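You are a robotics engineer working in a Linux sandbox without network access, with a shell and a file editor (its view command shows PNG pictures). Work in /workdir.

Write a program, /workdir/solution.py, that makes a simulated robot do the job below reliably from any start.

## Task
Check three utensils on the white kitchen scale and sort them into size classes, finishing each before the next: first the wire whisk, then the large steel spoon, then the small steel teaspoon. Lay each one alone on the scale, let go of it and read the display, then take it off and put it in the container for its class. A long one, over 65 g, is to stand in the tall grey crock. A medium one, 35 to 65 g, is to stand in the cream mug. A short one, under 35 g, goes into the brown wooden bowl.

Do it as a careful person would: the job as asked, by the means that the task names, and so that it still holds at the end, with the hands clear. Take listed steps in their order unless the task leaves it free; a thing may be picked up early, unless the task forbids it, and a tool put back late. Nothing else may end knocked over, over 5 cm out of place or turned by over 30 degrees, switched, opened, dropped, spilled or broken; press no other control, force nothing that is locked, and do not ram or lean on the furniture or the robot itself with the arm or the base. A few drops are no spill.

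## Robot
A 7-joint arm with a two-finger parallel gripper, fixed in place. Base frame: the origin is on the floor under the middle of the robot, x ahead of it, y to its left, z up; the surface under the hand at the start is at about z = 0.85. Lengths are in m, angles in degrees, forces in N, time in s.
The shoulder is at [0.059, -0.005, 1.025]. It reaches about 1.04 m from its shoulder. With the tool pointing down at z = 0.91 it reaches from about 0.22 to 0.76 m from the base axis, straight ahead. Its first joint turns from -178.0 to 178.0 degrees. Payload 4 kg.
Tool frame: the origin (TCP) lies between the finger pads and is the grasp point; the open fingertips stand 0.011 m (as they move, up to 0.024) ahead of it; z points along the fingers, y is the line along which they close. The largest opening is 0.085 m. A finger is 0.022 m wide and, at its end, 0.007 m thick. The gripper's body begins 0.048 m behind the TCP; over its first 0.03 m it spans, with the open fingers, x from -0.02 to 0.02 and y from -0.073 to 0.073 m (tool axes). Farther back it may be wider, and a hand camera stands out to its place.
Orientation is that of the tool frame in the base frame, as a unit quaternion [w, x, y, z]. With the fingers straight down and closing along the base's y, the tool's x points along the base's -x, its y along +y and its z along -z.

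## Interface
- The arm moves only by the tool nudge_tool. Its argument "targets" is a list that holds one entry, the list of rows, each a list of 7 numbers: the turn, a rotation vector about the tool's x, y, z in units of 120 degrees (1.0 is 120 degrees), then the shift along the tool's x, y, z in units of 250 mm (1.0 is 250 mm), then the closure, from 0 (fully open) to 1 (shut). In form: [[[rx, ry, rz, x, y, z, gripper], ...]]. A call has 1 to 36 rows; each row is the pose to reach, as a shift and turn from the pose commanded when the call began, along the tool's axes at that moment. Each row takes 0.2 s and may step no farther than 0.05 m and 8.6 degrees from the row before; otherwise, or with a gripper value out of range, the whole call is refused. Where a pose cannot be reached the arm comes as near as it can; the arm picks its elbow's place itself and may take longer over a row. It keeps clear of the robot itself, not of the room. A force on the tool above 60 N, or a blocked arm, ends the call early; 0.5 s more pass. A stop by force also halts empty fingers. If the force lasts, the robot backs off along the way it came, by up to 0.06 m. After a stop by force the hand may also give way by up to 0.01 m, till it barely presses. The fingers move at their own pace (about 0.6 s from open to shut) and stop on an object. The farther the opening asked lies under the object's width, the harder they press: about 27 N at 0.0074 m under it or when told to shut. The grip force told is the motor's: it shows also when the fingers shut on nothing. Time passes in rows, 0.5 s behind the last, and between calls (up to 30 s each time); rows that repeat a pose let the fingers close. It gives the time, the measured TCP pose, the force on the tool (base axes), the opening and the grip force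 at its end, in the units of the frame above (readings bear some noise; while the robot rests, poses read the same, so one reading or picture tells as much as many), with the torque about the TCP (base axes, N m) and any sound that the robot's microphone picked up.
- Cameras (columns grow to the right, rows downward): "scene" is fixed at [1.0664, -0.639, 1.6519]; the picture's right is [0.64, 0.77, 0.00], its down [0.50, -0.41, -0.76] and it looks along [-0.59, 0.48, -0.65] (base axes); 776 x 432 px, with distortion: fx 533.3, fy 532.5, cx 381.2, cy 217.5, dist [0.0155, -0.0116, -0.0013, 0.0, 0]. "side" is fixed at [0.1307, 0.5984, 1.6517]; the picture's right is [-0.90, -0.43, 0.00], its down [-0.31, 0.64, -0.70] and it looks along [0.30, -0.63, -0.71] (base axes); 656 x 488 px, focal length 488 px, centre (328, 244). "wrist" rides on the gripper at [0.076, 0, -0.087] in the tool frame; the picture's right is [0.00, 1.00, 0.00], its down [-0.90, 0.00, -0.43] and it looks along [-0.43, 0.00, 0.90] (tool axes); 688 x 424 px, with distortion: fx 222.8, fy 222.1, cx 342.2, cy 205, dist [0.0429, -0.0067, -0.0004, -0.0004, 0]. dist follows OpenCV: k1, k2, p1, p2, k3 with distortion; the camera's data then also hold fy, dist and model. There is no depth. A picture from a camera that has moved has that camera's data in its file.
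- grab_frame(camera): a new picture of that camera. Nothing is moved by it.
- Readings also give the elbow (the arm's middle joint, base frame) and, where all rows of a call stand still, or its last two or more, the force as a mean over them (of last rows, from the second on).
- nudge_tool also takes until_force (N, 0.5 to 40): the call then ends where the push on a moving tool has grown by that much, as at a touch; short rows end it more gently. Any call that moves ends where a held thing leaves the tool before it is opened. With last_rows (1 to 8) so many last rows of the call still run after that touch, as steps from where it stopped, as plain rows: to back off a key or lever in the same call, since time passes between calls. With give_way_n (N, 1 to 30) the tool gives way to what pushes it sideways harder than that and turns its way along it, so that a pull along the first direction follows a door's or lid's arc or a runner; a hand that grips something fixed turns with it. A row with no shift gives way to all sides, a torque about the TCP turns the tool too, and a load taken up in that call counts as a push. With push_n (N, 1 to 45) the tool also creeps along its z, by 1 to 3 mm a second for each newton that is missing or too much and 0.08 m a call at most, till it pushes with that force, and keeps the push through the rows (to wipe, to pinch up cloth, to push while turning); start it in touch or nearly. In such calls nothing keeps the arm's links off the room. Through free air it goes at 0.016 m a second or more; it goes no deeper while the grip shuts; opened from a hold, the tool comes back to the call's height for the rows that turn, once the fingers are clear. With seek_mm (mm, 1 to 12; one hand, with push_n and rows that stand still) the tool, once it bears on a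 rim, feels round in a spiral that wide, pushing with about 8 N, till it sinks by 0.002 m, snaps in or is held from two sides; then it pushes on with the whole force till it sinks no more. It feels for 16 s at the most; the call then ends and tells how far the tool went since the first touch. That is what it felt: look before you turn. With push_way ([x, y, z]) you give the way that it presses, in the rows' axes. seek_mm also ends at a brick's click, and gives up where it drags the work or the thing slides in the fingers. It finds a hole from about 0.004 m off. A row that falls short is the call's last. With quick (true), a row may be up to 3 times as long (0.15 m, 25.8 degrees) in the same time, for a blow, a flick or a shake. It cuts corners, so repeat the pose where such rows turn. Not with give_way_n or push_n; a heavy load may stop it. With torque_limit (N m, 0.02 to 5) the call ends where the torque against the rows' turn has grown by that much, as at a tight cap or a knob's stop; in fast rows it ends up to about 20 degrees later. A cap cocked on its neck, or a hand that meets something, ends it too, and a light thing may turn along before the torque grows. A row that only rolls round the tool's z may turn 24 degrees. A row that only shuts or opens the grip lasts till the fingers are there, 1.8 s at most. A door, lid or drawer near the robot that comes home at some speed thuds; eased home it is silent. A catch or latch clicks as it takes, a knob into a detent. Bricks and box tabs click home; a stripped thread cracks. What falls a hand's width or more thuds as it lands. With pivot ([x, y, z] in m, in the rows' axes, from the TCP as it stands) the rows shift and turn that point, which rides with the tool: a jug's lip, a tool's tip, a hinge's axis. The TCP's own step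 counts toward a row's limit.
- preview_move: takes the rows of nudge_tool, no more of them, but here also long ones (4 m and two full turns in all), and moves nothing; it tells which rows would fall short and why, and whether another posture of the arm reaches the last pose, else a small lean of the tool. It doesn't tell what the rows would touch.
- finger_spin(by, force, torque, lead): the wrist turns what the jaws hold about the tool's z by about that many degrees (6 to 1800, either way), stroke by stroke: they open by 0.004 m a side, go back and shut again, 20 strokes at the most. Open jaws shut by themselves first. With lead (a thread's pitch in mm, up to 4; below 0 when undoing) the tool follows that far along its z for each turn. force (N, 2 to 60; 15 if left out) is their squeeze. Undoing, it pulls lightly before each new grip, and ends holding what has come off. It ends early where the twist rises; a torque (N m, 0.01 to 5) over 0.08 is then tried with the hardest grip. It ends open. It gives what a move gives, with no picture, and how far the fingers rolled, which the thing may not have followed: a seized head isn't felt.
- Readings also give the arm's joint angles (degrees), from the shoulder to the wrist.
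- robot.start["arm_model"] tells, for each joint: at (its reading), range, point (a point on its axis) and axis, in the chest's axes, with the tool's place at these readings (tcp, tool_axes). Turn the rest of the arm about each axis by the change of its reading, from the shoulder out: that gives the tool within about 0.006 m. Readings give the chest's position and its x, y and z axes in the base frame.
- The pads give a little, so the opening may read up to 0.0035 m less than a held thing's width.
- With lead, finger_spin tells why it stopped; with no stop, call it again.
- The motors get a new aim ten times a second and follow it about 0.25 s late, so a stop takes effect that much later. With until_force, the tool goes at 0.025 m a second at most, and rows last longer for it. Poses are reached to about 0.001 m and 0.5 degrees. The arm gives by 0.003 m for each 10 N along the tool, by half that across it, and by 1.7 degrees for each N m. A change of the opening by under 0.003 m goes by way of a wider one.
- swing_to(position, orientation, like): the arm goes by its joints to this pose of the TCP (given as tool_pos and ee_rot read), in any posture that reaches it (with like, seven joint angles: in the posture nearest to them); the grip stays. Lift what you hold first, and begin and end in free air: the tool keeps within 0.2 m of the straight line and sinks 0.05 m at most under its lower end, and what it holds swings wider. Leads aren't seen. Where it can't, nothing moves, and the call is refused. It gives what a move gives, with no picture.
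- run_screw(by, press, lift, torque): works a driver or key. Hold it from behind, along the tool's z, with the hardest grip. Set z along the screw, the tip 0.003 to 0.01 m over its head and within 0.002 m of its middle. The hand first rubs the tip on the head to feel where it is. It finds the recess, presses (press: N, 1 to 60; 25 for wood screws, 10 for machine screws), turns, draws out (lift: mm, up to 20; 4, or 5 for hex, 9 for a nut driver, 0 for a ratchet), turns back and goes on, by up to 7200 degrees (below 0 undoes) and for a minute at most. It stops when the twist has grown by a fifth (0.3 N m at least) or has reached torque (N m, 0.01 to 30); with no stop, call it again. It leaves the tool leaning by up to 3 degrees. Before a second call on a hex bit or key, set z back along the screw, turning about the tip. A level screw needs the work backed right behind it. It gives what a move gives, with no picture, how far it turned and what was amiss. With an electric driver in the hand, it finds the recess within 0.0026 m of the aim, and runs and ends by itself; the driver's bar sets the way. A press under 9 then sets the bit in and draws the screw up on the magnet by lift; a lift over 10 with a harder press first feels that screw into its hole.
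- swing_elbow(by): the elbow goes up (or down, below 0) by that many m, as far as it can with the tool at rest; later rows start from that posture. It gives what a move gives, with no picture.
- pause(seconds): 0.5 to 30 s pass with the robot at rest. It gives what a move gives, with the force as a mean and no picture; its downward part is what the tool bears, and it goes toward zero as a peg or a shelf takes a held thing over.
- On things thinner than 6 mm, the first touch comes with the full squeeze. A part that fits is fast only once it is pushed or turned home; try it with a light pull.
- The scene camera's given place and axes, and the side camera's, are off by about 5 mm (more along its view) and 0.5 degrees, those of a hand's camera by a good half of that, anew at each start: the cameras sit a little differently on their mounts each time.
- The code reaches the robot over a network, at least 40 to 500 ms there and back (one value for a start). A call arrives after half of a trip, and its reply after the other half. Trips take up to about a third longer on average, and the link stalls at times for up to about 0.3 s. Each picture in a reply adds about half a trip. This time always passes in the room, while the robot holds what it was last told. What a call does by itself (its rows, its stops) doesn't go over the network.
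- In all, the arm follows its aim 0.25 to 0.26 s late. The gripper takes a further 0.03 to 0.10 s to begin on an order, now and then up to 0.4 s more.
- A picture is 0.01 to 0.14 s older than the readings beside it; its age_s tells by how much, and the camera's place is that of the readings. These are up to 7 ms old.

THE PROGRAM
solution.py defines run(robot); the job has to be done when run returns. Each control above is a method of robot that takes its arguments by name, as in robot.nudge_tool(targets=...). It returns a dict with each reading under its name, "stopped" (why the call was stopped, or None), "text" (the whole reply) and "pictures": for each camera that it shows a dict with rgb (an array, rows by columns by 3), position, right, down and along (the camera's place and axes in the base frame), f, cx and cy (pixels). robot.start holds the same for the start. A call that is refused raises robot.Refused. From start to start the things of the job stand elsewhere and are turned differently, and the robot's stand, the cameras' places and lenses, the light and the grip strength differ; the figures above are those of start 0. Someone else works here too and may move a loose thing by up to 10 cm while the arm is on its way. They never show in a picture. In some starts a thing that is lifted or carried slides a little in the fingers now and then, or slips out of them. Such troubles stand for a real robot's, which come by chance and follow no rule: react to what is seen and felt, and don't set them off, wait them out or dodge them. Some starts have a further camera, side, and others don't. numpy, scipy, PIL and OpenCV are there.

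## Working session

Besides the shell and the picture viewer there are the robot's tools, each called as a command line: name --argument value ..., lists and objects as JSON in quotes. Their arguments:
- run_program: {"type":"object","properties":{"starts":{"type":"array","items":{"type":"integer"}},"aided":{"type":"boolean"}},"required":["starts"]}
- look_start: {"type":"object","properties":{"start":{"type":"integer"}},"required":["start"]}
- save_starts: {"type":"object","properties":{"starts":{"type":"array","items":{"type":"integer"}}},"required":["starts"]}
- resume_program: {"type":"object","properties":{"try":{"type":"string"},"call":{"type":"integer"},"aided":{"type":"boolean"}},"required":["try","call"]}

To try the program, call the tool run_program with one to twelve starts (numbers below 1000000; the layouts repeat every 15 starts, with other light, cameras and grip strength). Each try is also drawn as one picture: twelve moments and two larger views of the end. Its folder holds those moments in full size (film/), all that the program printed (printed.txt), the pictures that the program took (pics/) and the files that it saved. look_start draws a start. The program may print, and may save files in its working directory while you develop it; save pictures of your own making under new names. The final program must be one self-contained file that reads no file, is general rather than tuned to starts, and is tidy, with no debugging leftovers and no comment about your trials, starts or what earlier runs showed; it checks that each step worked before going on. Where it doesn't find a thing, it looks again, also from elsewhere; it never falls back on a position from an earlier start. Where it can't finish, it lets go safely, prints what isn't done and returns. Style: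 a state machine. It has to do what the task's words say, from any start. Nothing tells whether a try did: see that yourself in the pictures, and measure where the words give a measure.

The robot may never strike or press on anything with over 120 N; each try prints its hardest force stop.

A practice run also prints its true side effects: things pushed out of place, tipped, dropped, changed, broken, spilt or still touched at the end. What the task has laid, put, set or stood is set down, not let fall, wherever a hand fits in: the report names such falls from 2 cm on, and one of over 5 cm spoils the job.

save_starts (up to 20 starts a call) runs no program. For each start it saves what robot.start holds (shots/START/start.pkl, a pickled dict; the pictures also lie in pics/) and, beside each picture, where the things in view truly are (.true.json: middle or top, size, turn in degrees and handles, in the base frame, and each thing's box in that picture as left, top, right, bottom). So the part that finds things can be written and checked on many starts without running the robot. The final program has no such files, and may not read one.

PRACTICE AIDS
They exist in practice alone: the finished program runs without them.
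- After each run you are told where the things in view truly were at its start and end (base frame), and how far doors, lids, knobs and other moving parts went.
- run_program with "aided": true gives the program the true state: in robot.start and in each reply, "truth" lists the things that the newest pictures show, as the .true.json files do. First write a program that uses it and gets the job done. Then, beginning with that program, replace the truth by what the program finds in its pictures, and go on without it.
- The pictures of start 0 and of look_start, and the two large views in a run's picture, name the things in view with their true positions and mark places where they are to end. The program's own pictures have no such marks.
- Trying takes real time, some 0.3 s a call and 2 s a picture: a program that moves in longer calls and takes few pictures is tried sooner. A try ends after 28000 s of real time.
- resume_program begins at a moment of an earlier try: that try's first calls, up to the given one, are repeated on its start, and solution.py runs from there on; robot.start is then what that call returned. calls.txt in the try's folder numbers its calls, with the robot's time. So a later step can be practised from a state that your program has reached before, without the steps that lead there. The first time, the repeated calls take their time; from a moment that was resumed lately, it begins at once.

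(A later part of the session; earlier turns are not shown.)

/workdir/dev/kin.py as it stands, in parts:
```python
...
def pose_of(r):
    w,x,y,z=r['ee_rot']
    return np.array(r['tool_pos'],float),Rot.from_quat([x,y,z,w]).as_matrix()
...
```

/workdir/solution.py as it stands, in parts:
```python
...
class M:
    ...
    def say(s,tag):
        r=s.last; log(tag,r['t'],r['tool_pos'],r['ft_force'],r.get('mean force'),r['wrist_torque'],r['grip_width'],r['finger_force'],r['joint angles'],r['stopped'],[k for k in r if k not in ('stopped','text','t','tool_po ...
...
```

```bash
cd /workdir; cat runs/004_start0/log.txt; cat > dev/sheet.py <<'E'
import pickle,sys,cv2,numpy as np
def sheet(ims,out,cols=2,size=None):
    if size: ims=[cv2.resize(i,size,interpolation=cv2.INTER_AREA if size[0]<i.shape[1] else cv2.INTER_CUBIC) for i in ims]
    h=max(i.shape[0] for i in ims); w=max(i.shape[1] for i in ims)
    rows=(len(ims)+cols-1)//cols; S=np.zeros((rows*h,cols*w,3),np.uint8)
    for k,i in enumerate(ims):
        if i.ndim==2: i=np.dstack([i]*3)
        S[k//cols*h:k//cols*h+i.shape[0],k%cols*w:k%cols*w+i.shape[1]]=i
    cv2.imwrite(out,S[:,:,::-1])
def lab(im,t):
    im=np.ascontiguousarray(im).copy(); cv2.putText(im,str(t),(3,16),0,0.55,(255,0,0),2); return im
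if __name__=='__main__':
    P=pickle.load(open(sys.argv[1]+'/pics.pkl','rb')); idx=eval(sys.argv[2]); cols=int(sys.argv[3]) if len(sys.argv)>3 else 2
    sc=float(sys.argv[4]) if len(sys.argv)>4 else 1
    sheet([lab(cv2.resize(P[i]['rgb'],None,fx=sc,fy=sc,interpolation=cv2.INTER_AREA),f"{i} {P[i].get('name','')}") for i in idx],'tmp/s.png',cols)
E
python3 dev/sheet.py runs/004_start0 "[0,1,2,3,6,12]"
```

```text
tablespoon 13.0 [0.2626, 0.0392, 0.9731] [0.1, 0.0, -0.5] None [-0.01, 0.02, 0.0] 0.0852 0.1 [3.5, -28.2, 5.3, 145.0, -11.3, 41.0, 30.7] None ['out of reach, approached as far as the arm can']
teaspoon 20.3 [0.3048, 0.2727, 0.8988] [0.3, 1.0, -0.6] None [0.02, -0.01, 0.03] 0.0852 0.1 [52.4, 24.3, -21.3, 115.2, 40.2, 56.9, -132.4] None []
whisk 30.1 [0.3304, -0.5257, 0.9596] [0.1, -0.1, 0.8] None [0.02, 0.0, 0.01] 0.0852 0.0 [104.8, -66.7, 151.0, 17.2, 10.8, 117.6, 139.9] None ['out of reach, approached as far as the arm can']
kitchen scale 35.7 [0.3976, -0.1489, 0.9394] [0.0, 0.7, -0.9] None [0.0, -0.01, 0.03] 0.0852 0.0 [95.8, -5.3, 133.3, 132.1, -26.0, 26.7, 59.8] None []
touch 0 43.5 [0.4997, -0.3588, 0.8608] [-0.8, 0.4, 1.0] None [0.01, 0.0, 0.02] 0.0852 0.4 [121.3, -48.0, 147.1, 76.3, 26.8, 63.2, 22.7] stopped in row 10: the force on the tool changed by as much as was asked; the commanded pose now lies on the row's line, as far along as the tool got ['stopped in row 10']
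touch 0.4 48.1 [0.5005, -0.3599, 0.8708] [-0.6, -0.2, 0.7] None [0.01, -0.03, -0.02] 0.0511 0.0 [120.8, -48.0, 145.7, 74.9, 27.3, 65.5, 22.0] stopped in row 7: the force on the tool changed by as much as was asked; the commanded pose now lies on the row's line, as far along as the tool got ['stopped in row 7']
touch 0.55 52.7 [0.4988, -0.3597, 0.8728] [-0.1, 0.2, 1.5] None [0.01, 0.0, 0.0] 0.0379 0.0 [120.2, -47.9, 144.6, 75.2, 28.1, 65.7, 22.0] stopped in row 7: the force on the tool changed by as much as was asked; the commanded pose now lies on the row's line, as far along as the tool got ['stopped in row 7']
t: 52.7
tool_pos: [0.4988, -0.3597, 0.8728]
ee_rot: [-0.001, 1.0, 0.001, -0.001]
ft_force: [-0.1, 0.2, 1.5]
wrist_torque: [0.01, 0.0, 0.0]
grip_width: 0.0379
finger_force: 0.0
joint angles: [120.2, -47.9, 144.6, 75.2, 28.1, 65.7, 22.0]
elbow: [0.2316, -0.2581, 1.3103]
joints allow a turn about the tool's z of: [210.0, -170.0]
chest position: [0.0001, 0.0002, 1.0247]
chest axes: [[1.0, 0.0, 0.0], [0.0, 1.0, 0.0], [0.0, 0.0, 1.0]]
stopped in row 7: the force on the tool changed by as much as was asked; the commanded pose now lies on the row's line, as far along as the tool got
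touch 0.7 57.0 [0.4999, -0.3589, 0.8739] [-1.2, -0.3, -0.4] None [0.01, 0.0, 0.01] 0.0251 0.0 [120.1, -48.1, 143.7, 75.1, 29.0, 66.3, 20.8] stopped in row 6: the force on the tool changed by as much as was asked; the commanded pose now lies on the row's line, as far along as the tool got ['stopped in row 6']
touch 0.85 61.6 [0.5006, -0.3604, 0.8742] [-0.4, -0.8, 0.0] None [0.03, 0.0, 0.0] 0.0132 0.0 [119.8, -48.5, 142.8, 74.6, 29.8, 66.7, 20.5] stopped in row 7: the force on the tool changed by as much as was asked; the commanded pose now lies on the row's line, as far along as the tool got ['stopped in row 7']
touch 1.0 66.1 [0.4998, -0.36, 0.8737] [-0.3, 0.1, 0.2] None [-0.02, 0.02, -0.03] 0.0001 20.9 [118.9, -48.7, 141.7, 74.9, 30.2, 66.7, 20.7] stopped in row 6: the force on the tool changed by as much as was asked; the commanded pose now lies on the row's line, as far along as the tool got ['stopped in row 6']
scale touch 78.5 [0.4684, -0.1486, 0.8918] [-0.4, -0.4, 0.3] None [-0.02, 0.01, 0.02] 0.0001 20.6 [113.6, -54.4, 98.1, 103.9, 56.5, 75.6, 131.6] stopped in row 6: the force on the tool changed by as much as was asked; the commanded pose now lies on the row's line, as far along as the tool got ['stopped in row 6']
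press 80.7 [0.4684, -0.1486, 0.8918] [-0.6, -0.4, -0.4] [0.05, -0.01, 0.17] [-0.02, -0.03, 0.0] 0.0001 20.5 [113.6, -54.4, 98.1, 103.9, 56.5, 75.6, 131.5] None []
press 84.0 [0.4684, -0.1486, 0.8918] [0.5, -1.2, 0.3] [0.03, -0.21, 0.05] [0.0, 0.02, 0.03] 0.0001 20.7 [113.6, -54.4, 98.1, 103.9, 56.5, 75.6, 131.5] None []
press 87.3 [0.4684, -0.1486, 0.8918] [-0.3, -0.7, 0.5] [0.04, 0.03, -0.09] [-0.01, -0.01, 0.04] 0.0001 20.8 [113.6, -54.4, 98.1, 103.9, 56.5, 75.6, 131.5] None []
press 90.5 [0.4684, -0.1486, 0.8918] [-1.1, 0.7, 2.6] [-0.38, -0.32, 2.76] [-0.01, 0.05, 0.0] 0.0001 16.8 [113.6, -54.4, 98.1, 103.9, 56.5, 75.6, 131.6] None []
press 93.7 [0.4684, -0.1486, 0.8918] [-1.6, -0.6, 3.7] [-0.24, -0.22, 2.78] [0.01, 0.0, 0.0] 0.0001 16.8 [113.6, -54.4, 98.1, 103.9, 56.5, 75.6, 131.6] None []
press 96.8 [0.4684, -0.1486, 0.8918] [-0.8, -0.9, 3.8] [-0.4, -0.02, 2.64] [0.02, 0.04, -0.04] 0.0001 17.0 [113.6, -54.4, 98.1, 103.9, 56.5, 75.6, 131.6] None []
press 100.0 [0.4684, -0.1486, 0.8918] [-0.6, -1.3, 2.0] [-0.18, -0.08, 2.65] [0.02, 0.03, 0.02] 0.0001 16.4 [113.6, -54.4, 98.1, 103.9, 56.5, 75.6, 131.6] None []
press 103.2 [0.4684, -0.1486, 0.8918] [-1.8, -0.1, 4.5] [-0.71, -0.18, 4.97] [0.03, 0.06, 0.01] 0.0001 17.0 [113.6, -54.4, 98.1, 103.9, 56.5, 75.7, 131.6] None []
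```

View /workdir/tmp/s.png

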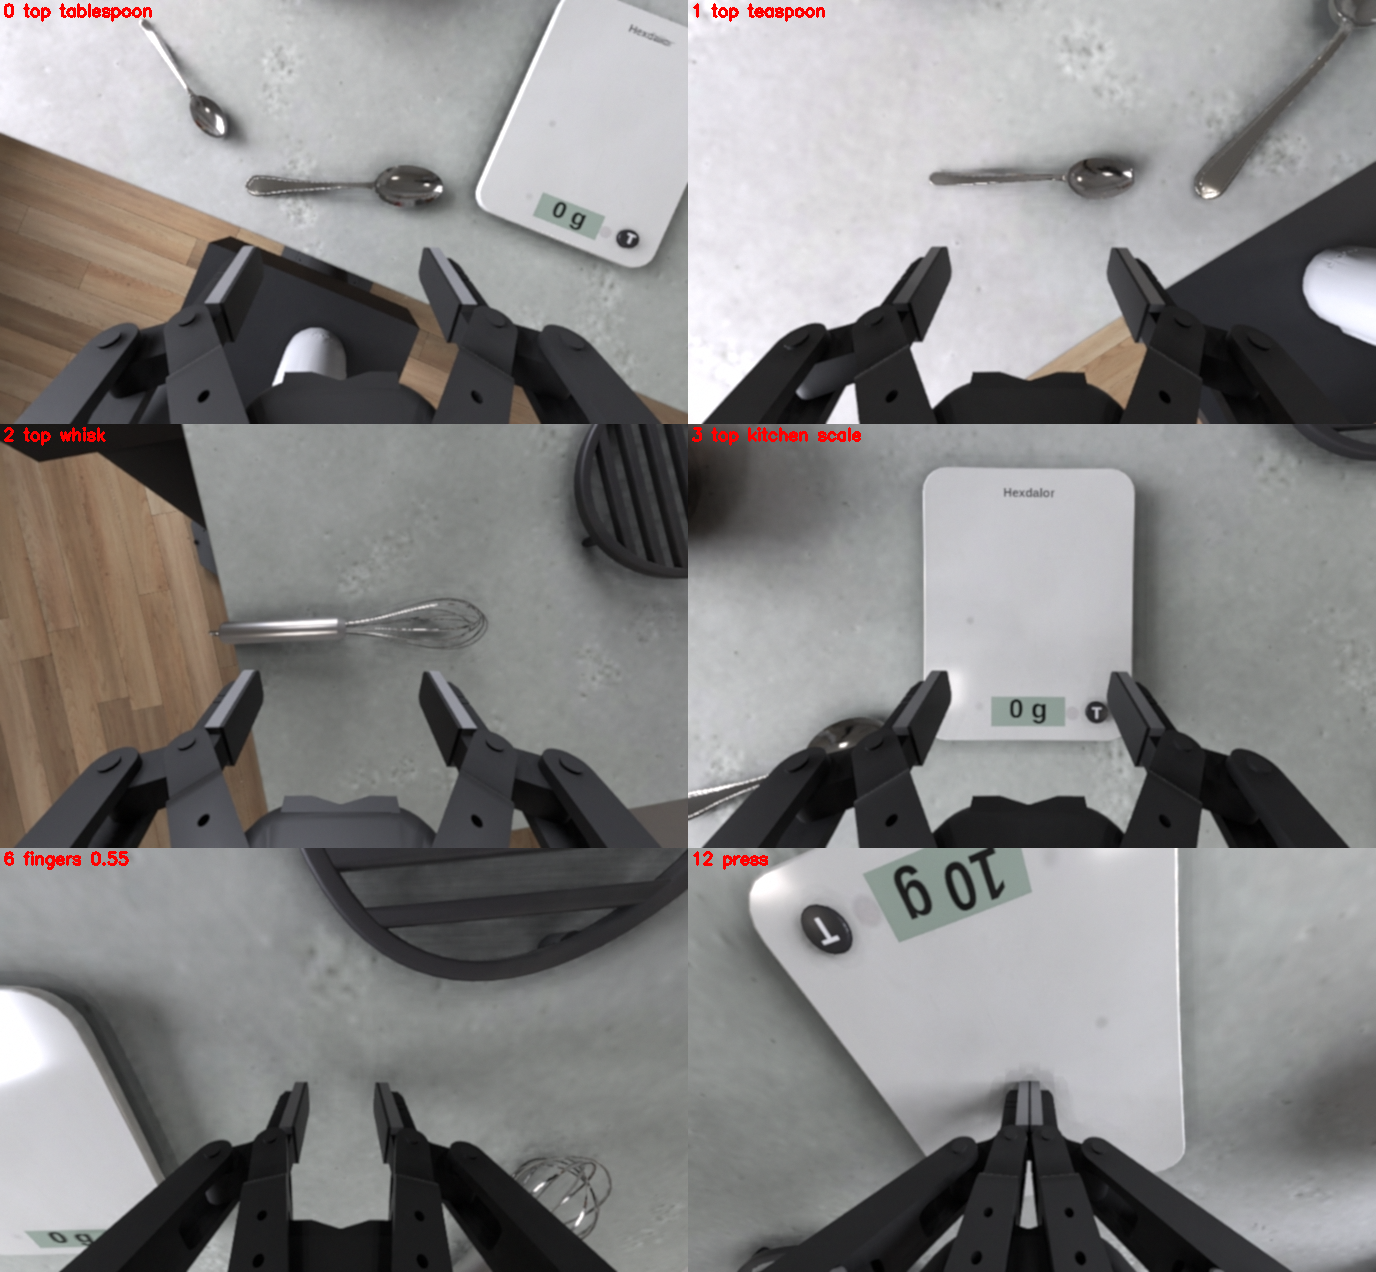

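```bash
cd /workdir; df -h . | tail -1; find / -name "*.ttf" -o -name "*.otf" 2>/dev/null | grep -v proc | head; cat > tmp/hand.py <<'E'
import pickle,sys,cv2,numpy as np
sys.path.insert(0,'dev')
from kin import *; from sheet import *
def proj(p,X):
    X=np.atleast_2d(X)-p['position']; d=X@p['along']; x=X@p['right']/d; y=X@p['down']/d
    k=p.get('dist',np.zeros(5)); r2=x*x+y*y; s=1+k[0]*r2+k[1]*r2*r2
    return np.c_[p['f']*x*s+p['cx'],p.get('fy',p['f'])*y*s+p['cy']],d
def hand(w):
    S=[]
    for sg in (-1,1):
        for z in (0.012,-0.005,-0.022): S.append((0,sg*(w/2+0.004),z,0.012))
        S+=[(0,sg*(w/2+0.014),-0.045,0.02),(0,sg*(0.035+0.2*w),-0.07,0.022)]
    S+=[(0,0,-0.085,0.04)]+[(0,0,z,0.048) for z in (-0.125,-0.17,-0.22,-0.27,-0.31)]+[(0.076,0,-0.095,0.035),(0.06,0,-0.17,0.04)]
    return np.array(S)
ims=[]
for s,c in ((12,'scene'),(0,'side'),(7,'side'),(3,'scene'),(7,'scene'),(9,'scene')):
    d=pickle.load(open(f'shots/{s}/start.pkl','rb')); p=d['pictures'][c]; t,R=pose_of(d)
    im=cv2.resize(p['rgb'],None,fx=2,fy=2,interpolation=cv2.INTER_CUBIC)
    H=hand(0.085); uv,dd=proj(p,H[:,:3]@R.T+t)
    for (u,v),z,r in zip(uv,dd,H[:,3]): cv2.circle(im,(int(2*u),int(2*v)),int(2*r*p['f']/z),(0,255,0),1)
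    for xy,col in (((-0.03,0.13),(255,0,0)),((0.06,0),(0,0,255))):
        for (u,v) in proj(p,np.array([[*xy,z] for z in np.arange(0.75,1.6,0.05)]))[0]: cv2.circle(im,(int(2*u),int(2*v)),2,col,-1)
    u,v=(uv[0]*2).astype(int); im=cv2.copyMakeBorder(im,0,0,300,500,0)
    ims.append(im[0:480,u+300-150:u+300+350])
sheet(ims,'tmp/s.png',3)
E
python3 tmp/hand.py
```

```text
/dev/vda        252G  1.5G   80G   2% /
```

View /workdir/tmp/s.png

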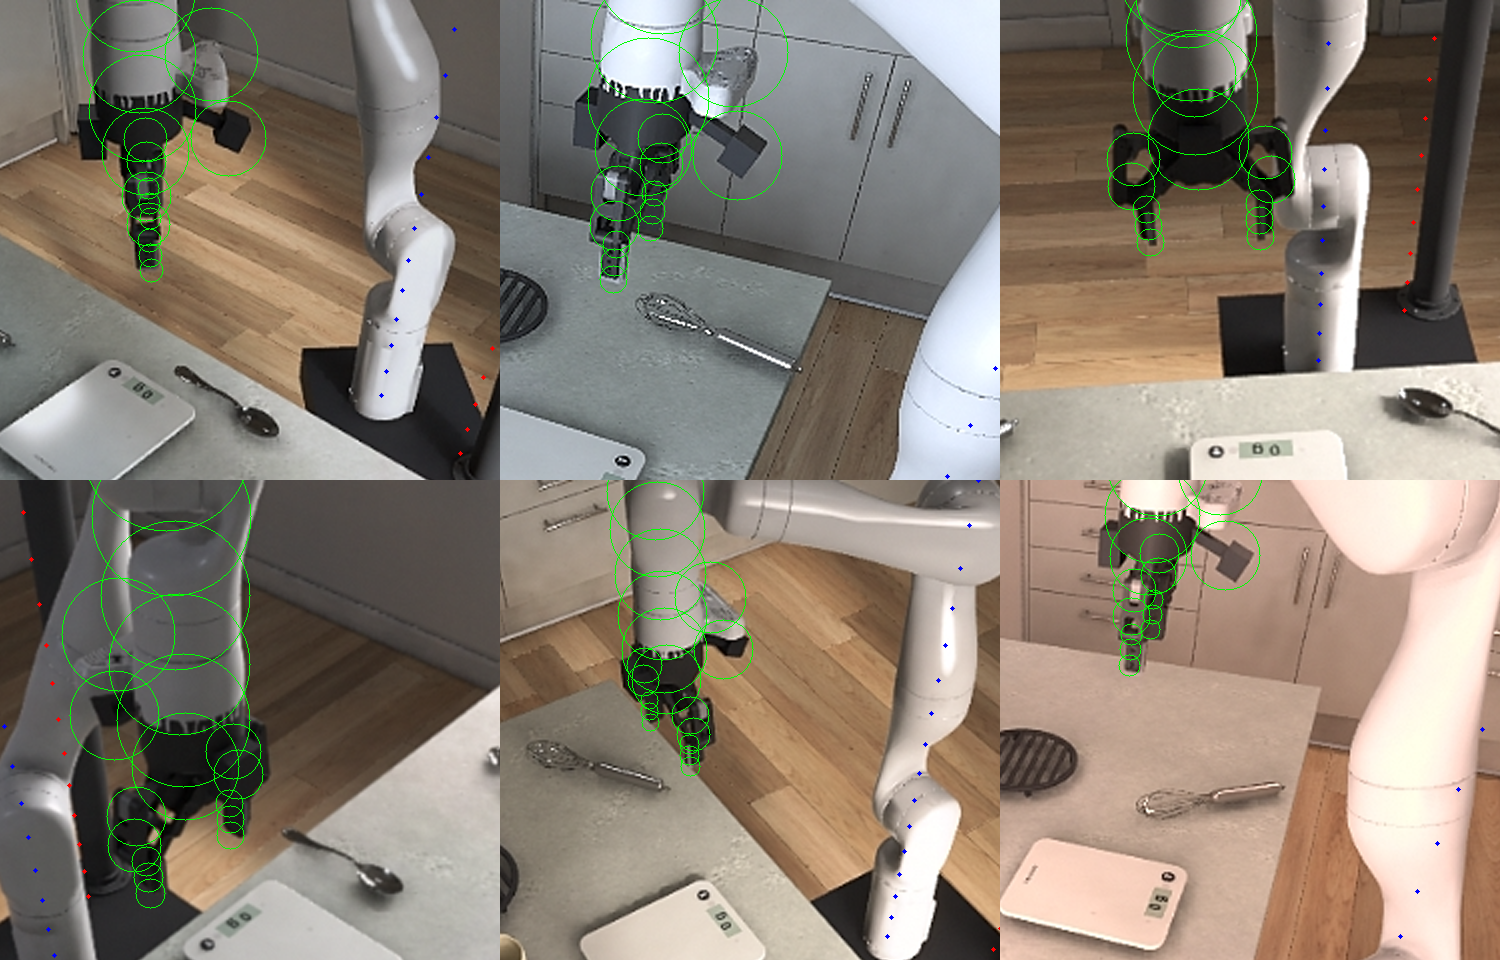

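```bash
cd /workdir; cat > dev/a_head.py <<'E'
"""Weigh a whisk, a tablespoon and a teaspoon and sort them by what the scale shows.

Lengths are in metres and angles in radians. A pose is a 4 x 4 matrix in the base frame. The own
frame of a utensil or of the scale lies under its middle, on the surface that bears it, with z up
and x towards the utensil's head or away from the scale's display.
"""
from dataclasses import dataclass

import cv2
import numpy as np
from scipy import ndimage, optimize
from scipy.spatial.transform import Rotation

rad = np.radians
UP = np.array([0.0, 0.0, 1.0])
COUNTER_Z = 0.85


@dataclass(frozen=True)
class Utensil:
    name: str
    outline: tuple      # (x, half width, height of the edge) from the handle's end to the tip
    grip_x: float       # where the fingers take the handle
    grip_width: tuple   # openings that the hand may read while it holds the handle
    grip_tilt: float    # lean of the hand towards the head when it is to be stood up

    @property
    def length(self):
        return self.outline[-1][0] - self.outline[0][0]

    @property
    def tip(self):
        return np.array([self.outline[-1][0], 0.0, self.outline[-1][2]])


@dataclass(frozen=True)
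class Vessel:
    name: str
    radius: float       # of the rim's outer edge
    wall: float
    height: float
    lean: float         # from upright, of a utensil as it is set down in it
    tip_offset: float   # of the utensil's tip from the middle of the floor


WHISK = Utensil("whisk", (
    (-0.118, 0.0, 0.010), (-0.117, 0.0095, 0.010), (-0.003, 0.0095, 0.017), (0.000, 0.004, 0.017),
    (0.020, 0.006, 0.018), (0.045, 0.013, 0.020), (0.070, 0.021, 0.022), (0.090, 0.023, 0.023),
    (0.108, 0.019, 0.024), (0.120, 0.010, 0.024), (0.1245, 0.0, 0.024)),
    -0.075, (0.012, 0.026), rad(12))
TABLESPOON = Utensil("tablespoon", (
    (-0.099, 0.0, 0.003), (-0.094, 0.007, 0.003), (-0.085, 0.010, 0.003), (-0.060, 0.007, 0.006),
    (-0.030, 0.004, 0.011), (0.010, 0.003, 0.016), (0.027, 0.004, 0.012), (0.036, 0.014, 0.011),
    (0.055, 0.0205, 0.012), (0.078, 0.018, 0.013), (0.093, 0.010, 0.015), (0.099, 0.0, 0.016)),
    -0.040, (0.002, 0.018), 0.0)
TEASPOON = Utensil("teaspoon", tuple(tuple(0.707 * v for v in row) for row in TABLESPOON.outline),
                   -0.030, (0.001, 0.013), 0.0)
UTENSILS = (WHISK, TABLESPOON, TEASPOON)

CROCK = Vessel("crock", 0.0615, 0.006, 0.160, rad(20), 0.020)
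MUG = Vessel("mug", 0.039, 0.004, 0.095, rad(21), 0.014)
BOWL = Vessel("bowl", 0.077, 0.005, 0.063, rad(64), 0.035)
VESSELS = (CROCK, MUG, BOWL)
VESSEL_FLOOR = 0.010

SCALE_SIZE = (0.220, 0.170)
SCALE_HEIGHT = 0.018
PAN_X = 0.018
DISPLAY_X, DISPLAY_SIZE = -0.086, (0.024, 0.060)
BUTTON_Y, BUTTON_RADIUS = -0.055, 0.009


def vessel_for(grams):
    return CROCK if grams > 65 else MUG if grams >= 35 else BOWL


# ---------------------------------------------------------------- geometry

def pose(position=(0, 0, 0), yaw=0.0, pitch=0.0):
    """A frame turned about z by yaw and then about its own y by pitch."""
    T = np.eye(4)
    T[:3, :3] = Rotation.from_euler("ZY", [yaw, pitch]).as_matrix()
    T[:3, 3] = position
    return T


def hand_pose(position, yaw, pitch=0.0):
    """Fingers down with the camera on the side of yaw, then swung up towards that side by pitch."""
    return pose(position, yaw + np.pi, np.pi + pitch)


def moved(T, shift):
    T = T.copy()
    T[:3, 3] += shift
    return T


def apply(T, points):
    return np.asarray(points, float) @ T[:3, :3].T + T[:3, 3]


def heading(angle):
    return np.array([np.cos(angle), np.sin(angle), 0.0])


def yaw_of(T):
    return np.arctan2(T[1, 0], T[0, 0])


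def wrap(angle):
    return (angle + np.pi) % (2 * np.pi) - np.pi


def difference(A, B):
    """Shift and rotation vector that lead from pose A to pose B, in A's axes."""
    D = np.linalg.inv(A) @ B
    return D[:3, 3], Rotation.from_matrix(D[:3, :3]).as_rotvec()


def close_to(A, B, distance, angle):
    shift, turn = difference(A, B)
    return np.linalg.norm(shift) <= distance and np.linalg.norm(turn) <= angle


def line(A, B, step, turn_step):
    """Evenly spaced poses after A up to B."""
    shift, turn = difference(A, B)
    count = max(1, int(np.ceil(max(np.linalg.norm(shift) / step, np.linalg.norm(turn) / turn_step))))
    poses = []
    for part in np.arange(1, count + 1) / count:
        D = np.eye(4)
        D[:3, :3] = Rotation.from_rotvec(part * turn).as_matrix()
        D[:3, 3] = part * shift
        poses.append(A @ D)
    return poses


E
cat > dev/c_arm.py <<'E'
# ---------------------------------------------------------------- arm and hand

FULL_OPENING = 0.085
FINGERTIP = 0.024           # ahead of the tool's origin while the fingers are nearly shut
CAMERA_AT = np.array([0.076, 0.0, -0.087])
SHOULDER = np.array([0.06, 0.0])
ROBOT_COLUMNS = [(0.06, 0.0, 0.07, 1.15), (-0.05, 0.165, 0.04, 1.9)]    # x, y, radius, top


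class Trouble(Exception):
    """A step that can't be done as things stand."""


def hand_spheres(opening):
    """The hand and wrist as spheres (x, y, z, radius) in the tool frame."""
    spheres = [(0, 0, -0.085, 0.040), (-0.042, 0, -0.095, 0.025), (0.076, 0, -0.095, 0.033),
               (0.060, 0, -0.170, 0.040)]
    spheres += [(0, 0, z, 0.048) for z in (-0.125, -0.17, -0.22, -0.27, -0.31)]
    for side in (-1, 1):
        spheres += [(0, side * (opening / 2 + 0.004), z, 0.012) for z in (0.012, -0.005, -0.022)]
        spheres += [(0, side * (opening / 2 + 0.014), -0.045, 0.020),
                    (0, side * (0.035 + 0.2 * opening), -0.070, 0.022)]
    return np.array(spheres, float)


def utensil_spheres(utensil, T):
    """A utensil whose frame is T as spheres."""
    x, half, height = np.array(utensil.outline).T
    xs = np.linspace(x[0] + 0.005, x[-1] - 0.008, 12)
    centres = np.c_[xs, 0 * xs, np.interp(xs, x, height)]
    return np.c_[apply(T, centres), np.maximum(np.interp(xs, x, half), 0.008)]


def clearance(T, spheres, columns):
    """Least gap between spheres that ride on pose T and upright cylinders (x, y, radius, top)."""
    centres, columns = apply(T, spheres[:, :3]), np.array(columns, float)
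    aside = np.linalg.norm(centres[:, None, :2] - columns[:, :2], axis=2) - columns[:, 2]
    above = centres[:, 2:] - columns[:, 3]
    gap = np.hypot(np.maximum(aside, 0), np.maximum(above, 0)) + np.minimum(np.maximum(aside, above), 0)
    return (gap - spheres[:, 3:]).min()


class Kinematics:
    """The arm's model, solved for postures with the elbow up."""

    def __init__(self, start):
        model = start["arm_model"]
        origin, axes = np.array(start["chest position"]), np.array(start["chest axes"])
        self.zero = rad(model["at"])
        self.low, self.high = (rad(model["range"]) + rad([3, -3])).T
        self.points = np.array(model["point"]) @ axes + origin
        self.axes = np.array(model["axis"]) @ axes
        self.axes /= np.linalg.norm(self.axes, axis=1, keepdims=True)
        self.tool = pose(np.array(model["tcp"]) @ axes + origin)
        self.tool[:3, :3] = Rotation.from_matrix((np.array(model["tool_axes"]) @ axes).T).as_matrix()

    def chain(self, joints):
        """The tool's pose, and a point and the direction of each joint's axis."""
        turns = Rotation.from_rotvec(self.axes * (joints - self.zero)[:, None]).as_matrix()
        R, t, points, axes = np.eye(3), np.zeros(3), [], []
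        for point, axis, turn in zip(self.points, self.axes, turns):
            points.append(R @ point + t)
            axes.append(R @ axis)
            R = R @ turn
            t = points[-1] - R @ point
        T = np.eye(4)
        T[:3, :3], T[:3, 3] = R, t
        return T @ self.tool, np.array(points), np.array(axes)

    def solve(self, T, seed=None):
        """Joint angles for pose T, or None."""
        if seed is None:
            wrist = apply(T, (0, 0, -0.31))
            azimuth = np.arctan2(wrist[1], wrist[0] - SHOULDER[0])
            seed = np.r_[azimuth, rad([20, 0, 90, 0, 40]), wrap(azimuth - yaw_of(T))]
        joints = np.clip(seed, self.low, self.high)
        for _ in range(40):
            now, points, axes = self.chain(joints)
            turn = Rotation.from_matrix(T[:3, :3] @ now[:3, :3].T).as_rotvec()
            error = np.r_[T[:3, 3] - now[:3, 3], 0.3 * turn]
            if np.linalg.norm(error) < 3e-4:
                return joints
            J = np.vstack([np.cross(axes, now[:3, 3] - points).T, 0.3 * axes.T])
            J[:, 2] *= 0.3
            step = J.T @ np.linalg.solve(J @ J.T + 2e-4 * np.eye(6), error)
            step[2] *= 0.3
            joints = np.clip(joints + step * min(1.0, 0.5 / np.abs(step).max()), self.low, self.high)
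        return None

    def strain(self, joints):
        """How awkward a posture is: near the ends of its joints, or twisted."""
        room = np.minimum(joints - self.low, self.high - joints)
        return np.maximum(1 - room / rad([20, 20, 20, 15, 20, 15, 25]), 0).sum() + 0.3 * abs(joints[2])


class Arm:
    """Moves of the tool, and the latest readings."""

    def __init__(self, robot):
        self.robot = robot
        self.reading = robot.start
        self.model = Kinematics(robot.start)
        self.closure = 0.0

    @property
    def pose(self):
        T = pose(self.reading["tool_pos"])
        T[:3, :3] = Rotation.from_quat(np.roll(self.reading["ee_rot"], -1)).as_matrix()
        return T

    @property
    def joints(self):
        return rad(self.reading["joint angles"])

    @property
    def opening(self):
        return self.reading["grip_width"]

    def picture(self, camera="wrist"):
        picture = self.robot.grab_frame(camera=camera)["pictures"][camera]
        return View(picture, self.opening if camera == "wrist" else None)

    def wait(self, seconds):
        self.reading = self.robot.pause(seconds=seconds)

    def set_opening(self, opening):
        self.closure = float(np.clip(1 - opening / FULL_OPENING, 0, 1))
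        self.reading = self.robot.nudge_tool(targets=[[[0, 0, 0, 0, 0, 0, self.closure]]])

    def follow(self, waypoints, step=0.035, until_force=None):
        """Go through the poses in straight lines. Returns False if the move was stopped."""
        poses = [self.pose]
        for waypoint in waypoints:
            poses += line(poses[-1], waypoint, step, rad(6))
        poses = poses[1:]
        options = {"until_force": until_force} if until_force else {}
        while poses:
            origin, rows = self.pose, []
            while poses and len(rows) < 36:
                shift, turn = difference(origin, poses[0])
                if np.linalg.norm(turn) > rad(130):
                    break
                rows.append([*map(float, turn / rad(120)), *map(float, shift / 0.25), self.closure])
                goal = poses.pop(0)
            self.reading = self.robot.nudge_tool(targets=[rows], **options)
            if self.reading["stopped"] or not close_to(self.pose, goal, 0.008, rad(3)):
                return False
        return True

    def swing(self, T, joints):
        quaternion = np.roll(Rotation.from_matrix(T[:3, :3]).as_quat(), 1)
        self.reading = self.robot.swing_to(position=T[:3, 3].tolist(), orientation=quaternion.tolist(),
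                                           like=np.degrees(joints).tolist())

    def route(self, goal, spheres, columns):
        """The lowest way to the goal that keeps clear: up, across by the joints, and down."""
        start, best, best_gap = self.pose, None, -np.inf
        wanted = min(0.03, *(clearance(T, spheres, columns) - 0.003 for T in (start, goal)))
        goal_joints = self.model.solve(goal)
        if goal_joints is None:
            raise Trouble("a place is out of reach")
        lower = min(start[2, 3], goal[2, 3])
        for level in np.arange(lower, 1.36, 0.04) if lower < 1.36 else [lower]:
            ends = [moved(T, UP * max(level - T[2, 3], 0)) for T in (start, goal)]
            first, last = self.model.solve(ends[0], self.joints), self.model.solve(ends[1], goal_joints)
            if first is None or last is None:
                continue
            count = int(np.abs(last - first).max() / rad(4)) + 2
            across = [self.model.chain(joints)[0] for joints in np.linspace(first, last, count)[1:-1]]
            way = line(start, ends[0], 0.03, 1)[:-1] + [ends[0]] * int(level > start[2, 3] + 0.002)
            way += across + [ends[1]] + line(ends[1], goal, 0.03, 1)
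            gap = min(clearance(T, spheres, columns) for T in way)
            if gap >= wanted:
                return way
            if gap > best_gap:
                best, best_gap = way, gap
        if best_gap < min(wanted, 0.005):
            raise Trouble("there is no clear way")
        return best


E
cat > dev/b_vision.py <<'E'
class View:
    def __init__(self, picture, opening=None):
        self.picture=picture; self.opening=opening
E
cat > dev/d_job.py <<'E'
# ---------------------------------------------------------------- the job
class Job:
    def __init__(self, robot):
        self.arm = Arm(robot)
        self.scale = None
        self.vessels = {}
        self.lying = {}
        self.filled = set()
        self.todo = list(UTENSILS)
        self.held = None
        self.grams = None

    @property
    def utensil(self):
        return self.todo[0]

    def columns(self, but=None):
        columns = ROBOT_COLUMNS + [(*self.scale[:2, 3], 0.13, COUNTER_Z + SCALE_HEIGHT)] if self.scale is not None else list(ROBOT_COLUMNS)
        columns.append((0, 0, 3.0, COUNTER_Z))
        return columns + self.tall(but)

    def tall(self, but=None):
        columns = []
        for vessel, place in self.vessels.items():
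            if vessel is not but:
                columns.append((*place[:2], vessel.radius + 0.03 * (vessel is MUG), COUNTER_Z + vessel.height))
                if vessel in self.filled and vessel is not BOWL:
                    columns.append((*place[:2], vessel.radius + 0.05, COUNTER_Z + vessel.height + 0.09))
        return columns

    def spheres(self):
        spheres = hand_spheres(self.arm.opening)
        return spheres if self.held is None else np.vstack([spheres, utensil_spheres(self.utensil, self.held)])

    def go(self, goal):
        if not self.arm.follow(self.arm.route(goal, self.spheres(), self.columns())):
            raise Trouble("a move fell short")

    def survey(self):
        first = True
        for azimuth in rad([-38, 5, 48]):
            for pitch in rad([12, 42] if azimuth != rad(5) else [42, 12]):
                T = hand_pose((0, 0, 0), azimuth, pitch)
                T = moved(T, np.r_[SHOULDER, 1.36] + 0.42 * heading(azimuth) - apply(T, CAMERA_AT))
                if first:
                    self.arm.swing(T, self.arm.model.solve(T)); first = False
                else:
                    self.go(T)
                self.look('survey')
        self.look('survey', 'scene')
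        return self.pick

    def grasps(self, lying, regrasp):
        u = self.utensil
        options = []
        for flip in (0,) if regrasp else (0, 1):
            tilt = u.grip_tilt if regrasp else 0.0
            T = lying @ hand_pose((u.grip_x, 0, 0), np.pi * (1 - flip), -tilt)
            T = T @ pose((0, 0, -FINGERTIP))
            joints = [self.arm.model.solve(moved(T, UP * h)) for h in (0, 0.11)]
            if any(j is None for j in joints): continue
            gap = clearance(T, hand_spheres(0.04), ROBOT_COLUMNS + self.tall())
            options.append((max(self.arm.model.strain(j) for j in joints) + 0.2 * abs(joints[0][6]) + 100 * max(0.02 - gap, 0), flip, T))
        return min(options, key=lambda o: o[:2])[2]

    def take(self, regrasp):
        u = self.utensil; arm = self.arm
        arm.set_opening(FULL_OPENING)
        for _ in range(4):
            T = self.grasps(self.lying[u], regrasp)
            self.go(moved(T, UP * 0.11))
            before = self.lying[u]
            self.look('hover')
            if close_to(before, self.lying[u], 0.01, rad(8)): break
        T = self.grasps(self.lying[u], regrasp)
        arm.closure = 0.55
        arm.follow([moved(T, UP * 0.025)], 0.025)
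        self.look('low')
        arm.follow([moved(T, -UP * 0.003)], 0.003, until_force=3)
        self.say('touch')
        arm.follow([moved(arm.pose, UP * 0.0015)])
        arm.set_opening(0)
        self.say('shut')
        self.held = np.linalg.inv(arm.pose) @ self.lying[u]
        self.look('shut')
        arm.follow([moved(arm.pose, UP * 0.06)], 0.015)
        self.say('lifted')
        self.look('lifted'); self.look('lifted','scene')
        if not self.holding():
            self.held = None
            return False
        return True

    def holding(self):
        return self.utensil.grip_width[0] <= self.arm.opening <= self.utensil.grip_width[1]

    def pick(self):
        return self.lay if self.take(False) else self.lost

    def lost(self):
        self.say('LOST'); self.held = None
        self.arm.follow([moved(self.arm.pose, UP * 0.1)])
        self.arm.set_opening(FULL_OPENING)
        self.look('lost'); self.look('lost','scene')
        return self.pick if self.grams is None else self.retake

    def lay(self):
        arm, u = self.arm, self.utensil
        for _ in range(2):
            place = self.scale @ pose((PAN_X, 0, SCALE_HEIGHT), rad(135))
            T = place @ np.linalg.inv(self.held)
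            self.go(moved(T, UP * 0.06))
            self.look('over scale')
            self.say('over scale')
            if not self.holding(): return self.lost
            if close_to(place, self.scale @ pose((PAN_X, 0, SCALE_HEIGHT), rad(135)), 0.01, rad(5)): break
        arm.follow([moved(T, UP * 0.02)], 0.02)
        arm.follow([moved(T, -UP * 0.005)], 0.003, until_force=2)
        self.say('laid')
        arm.set_opening(0.04)
        self.held = None
        self.lying[u] = place
        arm.follow([moved(arm.pose, UP * 0.05)], 0.02)
        return self.read

    def read(self):
        self.arm.set_opening(FULL_OPENING)
        T = hand_pose((0, 0, 0), yaw_of(self.scale), rad(15))
        T = moved(T, apply(self.scale, (-0.0, 0, 0.24)) - apply(T, CAMERA_AT))
        self.go(T)
        self.look('read')
        self.grams = {WHISK: 80, TABLESPOON: 50, TEASPOON: 20}[self.utensil]
        return self.retake

    def retake(self):
        return self.stow if self.take(True) else self.lost

    def stow_poses(self, vessel, direction):
        u = self.utensil
        ahead = heading(direction)
        upright = pose((0, 0, 0), direction + np.pi, np.pi / 2 - vessel.lean)
        tip = self.vessels[vessel] + UP * VESSEL_FLOOR - vessel.tip_offset * ahead
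        final = moved(upright, tip - apply(upright, u.tip)) @ np.linalg.inv(self.held)
        entry = moved(final, UP * (vessel.height - VESSEL_FLOOR) + vessel.tip_offset * ahead * (vessel is not BOWL))
        return moved(entry, UP * 0.03), entry, final

    def stow(self):
        arm, u = self.arm, self.utensil
        vessel = vessel_for(self.grams)
        place = self.vessels[vessel]
        radial = np.arctan2(place[1], place[0] - SHOULDER[0])
        T = hand_pose((0, 0, 0), radial, rad(25))
        T = moved(T, place + UP * (vessel.height + 0.27) - 0.07 * heading(radial) - apply(T, CAMERA_AT))
        self.go(T); self.say('over vessel'); self.look('over vessel'); self.look('over vessel', 'scene')
        if not self.holding(): return self.lost
        options = []
        for offset in rad(np.arange(-90, 91, 15)):
            poses = self.stow_poses(vessel, radial + offset)
            joints = [arm.model.solve(poses[0])]
            if joints[0] is None: continue
            joints.append(arm.model.solve(poses[2], joints[0]))
            if joints[1] is None: continue
            gap = min(clearance(T, hand_spheres(0.04), ROBOT_COLUMNS + self.tall(vessel)) for T in poses + (poses[2] @ pose((0, 0, -0.06)),))
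            options.append((max(map(arm.model.strain, joints)) + 0.5 * abs(offset) + 60 * max(0.04 - gap, 0), offset, gap))
        cost, offset, gap = min(options)
        log('stow plan', round(cost,2), np.degrees(offset), round(gap,3))
        above, entry, final = self.stow_poses(vessel, radial + offset)
        self.go(above); self.say('above'); self.look('above'); self.look('above', 'scene')
        if not self.holding(): return self.lost
        arm.follow([entry, final, moved(final, -UP * 0.02)], 0.004, until_force=2)
        log('depth', (arm.pose - final)[:3, 3].round(4))
        self.say('in'); self.look('in'); self.look('in', 'scene')
        arm.set_opening(0.035)
        self.held = None
        self.filled.add(vessel)
        arm.follow([arm.pose @ pose((0, 0, -0.07))], 0.015)
        self.say('out'); self.look('out'); self.look('out', 'scene')
        arm.follow([moved(arm.pose, UP * 0.1)])
        self.go(moved(T, UP * 0.05)); self.look('after')
        self.todo.pop(0); self.grams = None
        return self.pick if self.todo else None

    def run(self):
        state = self.survey
        for _ in range(40):
            if not state: break
            log('==', state.__name__, self.todo[0].name)
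            state = state()


def run(robot):
    Job(robot).run()
E
cat > dev/z_truth.py <<'E'

import pickle
LOG=open('log.txt','w')
def log(*a): print(*a,file=LOG,flush=True)
META=[]; LAST={}
NAMES={'utensil crock':CROCK,'mug':MUG,'wooden bowl':BOWL}
def _look(self,tag,cam='wrist'):
    r=self.arm.robot.grab_frame(camera=cam); p=dict(r['pictures'][cam]); tr={t['name']:t for t in r['truth']}
    k=len(META); cv2.imwrite(f'v{k:03d}.png',p.pop('rgb')[:,:,::-1])
    META.append(dict(p,tag=tag,cam=cam,truth=tr,opening=self.arm.opening,tool=self.arm.pose,utensil=self.utensil.name,held=self.held,t=self.arm.reading['t'])); pickle.dump(META,open('meta.pkl','wb'))
    for n,t in tr.items():
        if 'centre' not in t: continue
        c=np.array(t['centre'])
        if n in LAST and np.linalg.norm(c-LAST[n])>0.004 and not (n==self.utensil.name and self.held is not None): log('   MOVED',k,tag,n,LAST[n],c)
        LAST[n]=c
        if n in NAMES:
            if n=='mug': c=c-0.019*heading(rad(t['yaw']))
            self.vessels[NAMES[n]]=np.r_[c[:2],COUNTER_Z]
        if n=='kitchen scale': self.scale=pose(np.r_[c[:2],COUNTER_Z],rad(t['yaw']+90))
        for u in UTENSILS:
            if u.name==n:
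                if u is self.utensil and (self.held is not None or tag in('out','after','read')):
                    h=np.array(t['handles'][0]); Ti=np.linalg.inv(self.arm.pose); a=apply(Ti,c); b=apply(Ti,h); d=a-b
                    log('   ',k,tag,cam,'in hand',(b*1000).round(0),'ang',np.degrees(np.arctan2(d[2],-d[0])).round(0),np.degrees(np.arctan2(d[1],-d[0])).round(0),'|',t['centre'],t['yaw'],t['tilt'],t['foot_top_z'])
                if not (u is self.utensil and self.held is not None):
                    self.lying[u]=pose(np.r_[c[:2],0.868 if t['foot_top_z'][0]>0.86 else 0.85],rad(t['yaw']))
Job.look=_look
def _say(self,tag):
    r=self.arm.reading; log(tag,r['t'],r['tool_pos'],r['ft_force'],r['grip_width'],r['finger_force'],np.round(r['joint angles']).astype(int),(r['stopped'] or '')[:70])
Job.say=_say
E
cat dev/a_head.py dev/b_vision.py dev/c_arm.py dev/d_job.py dev/z_truth.py > solution.py; python3 -c "
import solution as s, numpy as np
print(s.hand_pose((0,0,0),0,np.radians(25)).round(2)); print(s.pose((0,0,0),np.pi,np.pi/2-0.35).round(2))"; rm log.txt
```

```text
[[ 0.91 -0.    0.42  0.  ]
 [-0.   -1.   -0.    0.  ]
 [ 0.42  0.   -0.91  0.  ]
 [ 0.    0.    0.    1.  ]]
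[[-0.34 -0.   -0.94  0.  ]
 [ 0.   -1.    0.    0.  ]
 [-0.94  0.    0.34  0.  ]
 [ 0.    0.    0.    1.  ]]
```

run_program --starts '[0]' --aided true

```text
start 0: the program crashed; ended at 65 s after 42 calls; force stops 0; side effects: whisk is still touched; picture: runs/005_start0/film.png
truly, at the start (base frame, m): whisk middle [0.34, -0.492, 0.873], turned -10.0 degrees; kitchen scale pan top [0.468, -0.148, 0.868], turned -90.0 degrees; utensil crock middle [0.802, 0.189, 0.93], turned 22.0 degrees; tablespoon middle [0.311, 0.059, 0.859], turned -68.0 degrees; mug middle [0.784, -0.169, 0.897], turned 100.0 degrees; teaspoon middle [0.349, 0.244, 0.857], turned -123.0 degrees; wooden bowl middle [0.549, 0.177, 0.882], turned -157.0 degrees; kitchen scale tare button middle [0.364, -0.203, 0.869], slid to -0.0 (shut 0.0, open 0.002); kitchen scale middle [0.45, -0.148, 0.859], turned -90.0 degrees
truly, at the end (base frame, m): whisk middle [0.422, -0.598, 0.923], turned -37.0 degrees; kitchen scale pan top [0.468, -0.148, 0.868], turned -90.0 degrees; utensil crock middle [0.802, 0.189, 0.93], turned 22.0 degrees; tablespoon middle [0.311, 0.059, 0.859], turned -68.0 degrees; mug middle [0.784, -0.169, 0.897], turned 100.0 degrees; teaspoon middle [0.349, 0.244, 0.857], turned -123.0 degrees; wooden bowl middle [0.549, 0.177, 0.882], turned -157.0 degrees; trivet middle [0.655, -0.423, 0.859], turned -86.0 degrees; kitchen scale tare button middle [0.364, -0.203, 0.869], slid to -0.0 (shut 0.0, open 0.002); kitchen scale middle [0.45, -0.148, 0.859], turned -90.0 degrees
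truly, parts that move: kitchen scale tare button slides from 0 (shut) to 2 (open) mm: -0 at the start, -0 to -0 on the way, -0 at the end
Traceback (most recent call last):
  File "solution.py", line 513, in run
    Job(robot).run()
    ~~~~~~~~~~~~~~^^
  File "solution.py", line 509, in run
    state = state()
  File "solution.py", line 433, in lay
    self.go(moved(T, UP * 0.06))
    ~~~~~~~^^^^^^^^^^^^^^^^^^^^^
  File "solution.py", line 357, in go
    if not self.arm.follow(self.arm.route(goal, self.spheres(), self.columns())):
                           ~~~~~~~~~~~~~~^^^^^^^^^^^^^^^^^^^^^^^^^^^^^^^^^^^^^^
  File "solution.py", line 301, in route
    raise Trouble("a place is out of reach")
<run_path>.Trouble: a place is out of reach
```

```bash
cd /workdir; cat runs/005_start0/log.txt
```

```text
== survey whisk
== pick whisk
   MOVED 8 low whisk [ 0.34  -0.492  0.873] [ 0.425 -0.595  0.865]
touch 44.0 [0.2666, -0.4785, 0.8729] [0.0, 0.5, 1.3] 0.0386 0.0 [-51  40  27  87 -20  58  73] stopped in row 10: the force on the tool changed by as much as was ask
shut 46.0 [0.2662, -0.4786, 0.874] [-0.8, 0.3, 0.6] 0.0 21.4 [-51  39  27  87 -20  58  73] 
    9 shut wrist in hand [127.  51.  11.] ang 180.0 144.0 | [0.425, -0.595, 0.864] -39.0 143 [0.818, 0.91]
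lifted 47.9 [0.2662, -0.4786, 0.9343] [-1.1, 0.8, 0.3] 0.0 21.3 [-50  35  28  82 -17  67  71] 
    10 lifted wrist in hand [126.  51.  71.] ang 180.0 144.0 | [0.425, -0.595, 0.864] -39.0 143 [0.818, 0.91]
    11 lifted scene in hand [126.  51.  71.] ang 180.0 144.0 | [0.425, -0.595, 0.864] -39.0 143 [0.818, 0.91]
== lost whisk
LOST 47.9 [0.2662, -0.4786, 0.9343] [-1.1, 0.8, 0.3] 0.0 21.3 [-50  35  28  82 -17  67  71] 
== pick whisk
touch 60.8 [0.3667, -0.5474, 0.8726] [0.1, 1.0, 0.1] 0.0387 0.2 [-48  54  32  58 -26  74  36] stopped in row 10: the force on the tool changed by as much as was ask
shut 62.6 [0.3664, -0.5477, 0.8744] [0.0, 0.6, 0.3] 0.0204 26.8 [-48  54  32  58 -26  74  37] 
    16 shut wrist in hand [15.  0. 10.] ang 180.0 176.0 | [0.422, -0.598, 0.864] -37.0 143 [0.818, 0.91]
lifted 64.3 [0.3663, -0.5476, 0.9337] [0.0, 0.5, -0.5] 0.0204 28.0 [-49  51  32  52 -24  82  35] 
    17 lifted wrist in hand [15.  0. 11.] ang -180.0 176.0 | [0.422, -0.598, 0.923] -37.0 143 [0.877, 0.969]
    18 lifted scene in hand [14.  1. 11.] ang -180.0 176.0 | [0.422, -0.598, 0.923] -37.0 143 [0.877, 0.969]
== lay whisk
```

```bash
cd /workdir; sed -i 's/wrap(azimuth - yaw_of(T))/wrap(yaw_of(T) - azimuth)/' dev/c_arm.py; cat > b_aided.sh <<'E'
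cat dev/a_head.py dev/b_vision.py dev/c_arm.py dev/d_job.py dev/z_truth.py > solution.py
E
sh b_aided.sh
```

```text
(no output)
```

run_program --starts '[0]' --aided true

```text
start 0: the program ran to its end; ended at 266 s after 166 calls; force stops 0; side effects: none; picture: runs/006_start0/film.png
truly, at the start (base frame, m): whisk middle [0.34, -0.492, 0.873], turned -10.0 degrees; kitchen scale pan top [0.468, -0.148, 0.868], turned -90.0 degrees; utensil crock middle [0.802, 0.189, 0.93], turned 22.0 degrees; tablespoon middle [0.311, 0.059, 0.859], turned -68.0 degrees; mug middle [0.784, -0.169, 0.897], turned 100.0 degrees; teaspoon middle [0.349, 0.244, 0.857], turned -123.0 degrees; wooden bowl middle [0.549, 0.177, 0.882], turned -157.0 degrees; kitchen scale tare button middle [0.364, -0.203, 0.869], slid to -0.0 (shut 0.0, open 0.002); kitchen scale middle [0.45, -0.148, 0.859], turned -90.0 degrees
truly, at the end (base frame, m): whisk middle [0.815, 0.194, 0.97], turned -163.0 degrees; kitchen scale pan top [0.468, -0.148, 0.868], turned -90.0 degrees; utensil crock middle [0.802, 0.189, 0.93], turned 22.0 degrees; tablespoon middle [0.816, -0.197, 0.934], turned 165.0 degrees; mug middle [0.784, -0.169, 0.897], turned 100.0 degrees; teaspoon middle [0.573, 0.191, 0.893], turned -152.0 degrees; wooden bowl middle [0.552, 0.18, 0.882], turned -164.0 degrees; kitchen scale middle [0.45, -0.148, 0.859], turned -90.0 degrees; kitchen scale tare button middle [0.364, -0.203, 0.869], slid to -0.0 (shut 0.0, open 0.002)
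truly, parts that move: kitchen scale tare button slides from 0 (shut) to 2 (open) mm: -0 at the start, -0 to -0 on the way, -0 at the end; left hot plate heat dial turns from 210 (shut) to 0 (open) degrees: 210 at the start, 210 to 210 on the way, 210 at the end; dial turns from 0 (shut) to 355 (open) degrees: 0 at the start, 0 to 0 on the way, 0 at the end; right hot plate heat dial turns from 210 (shut) to 0 (open) degrees: 210 at the start, 210 to 210 on the way, 210 at the end
```

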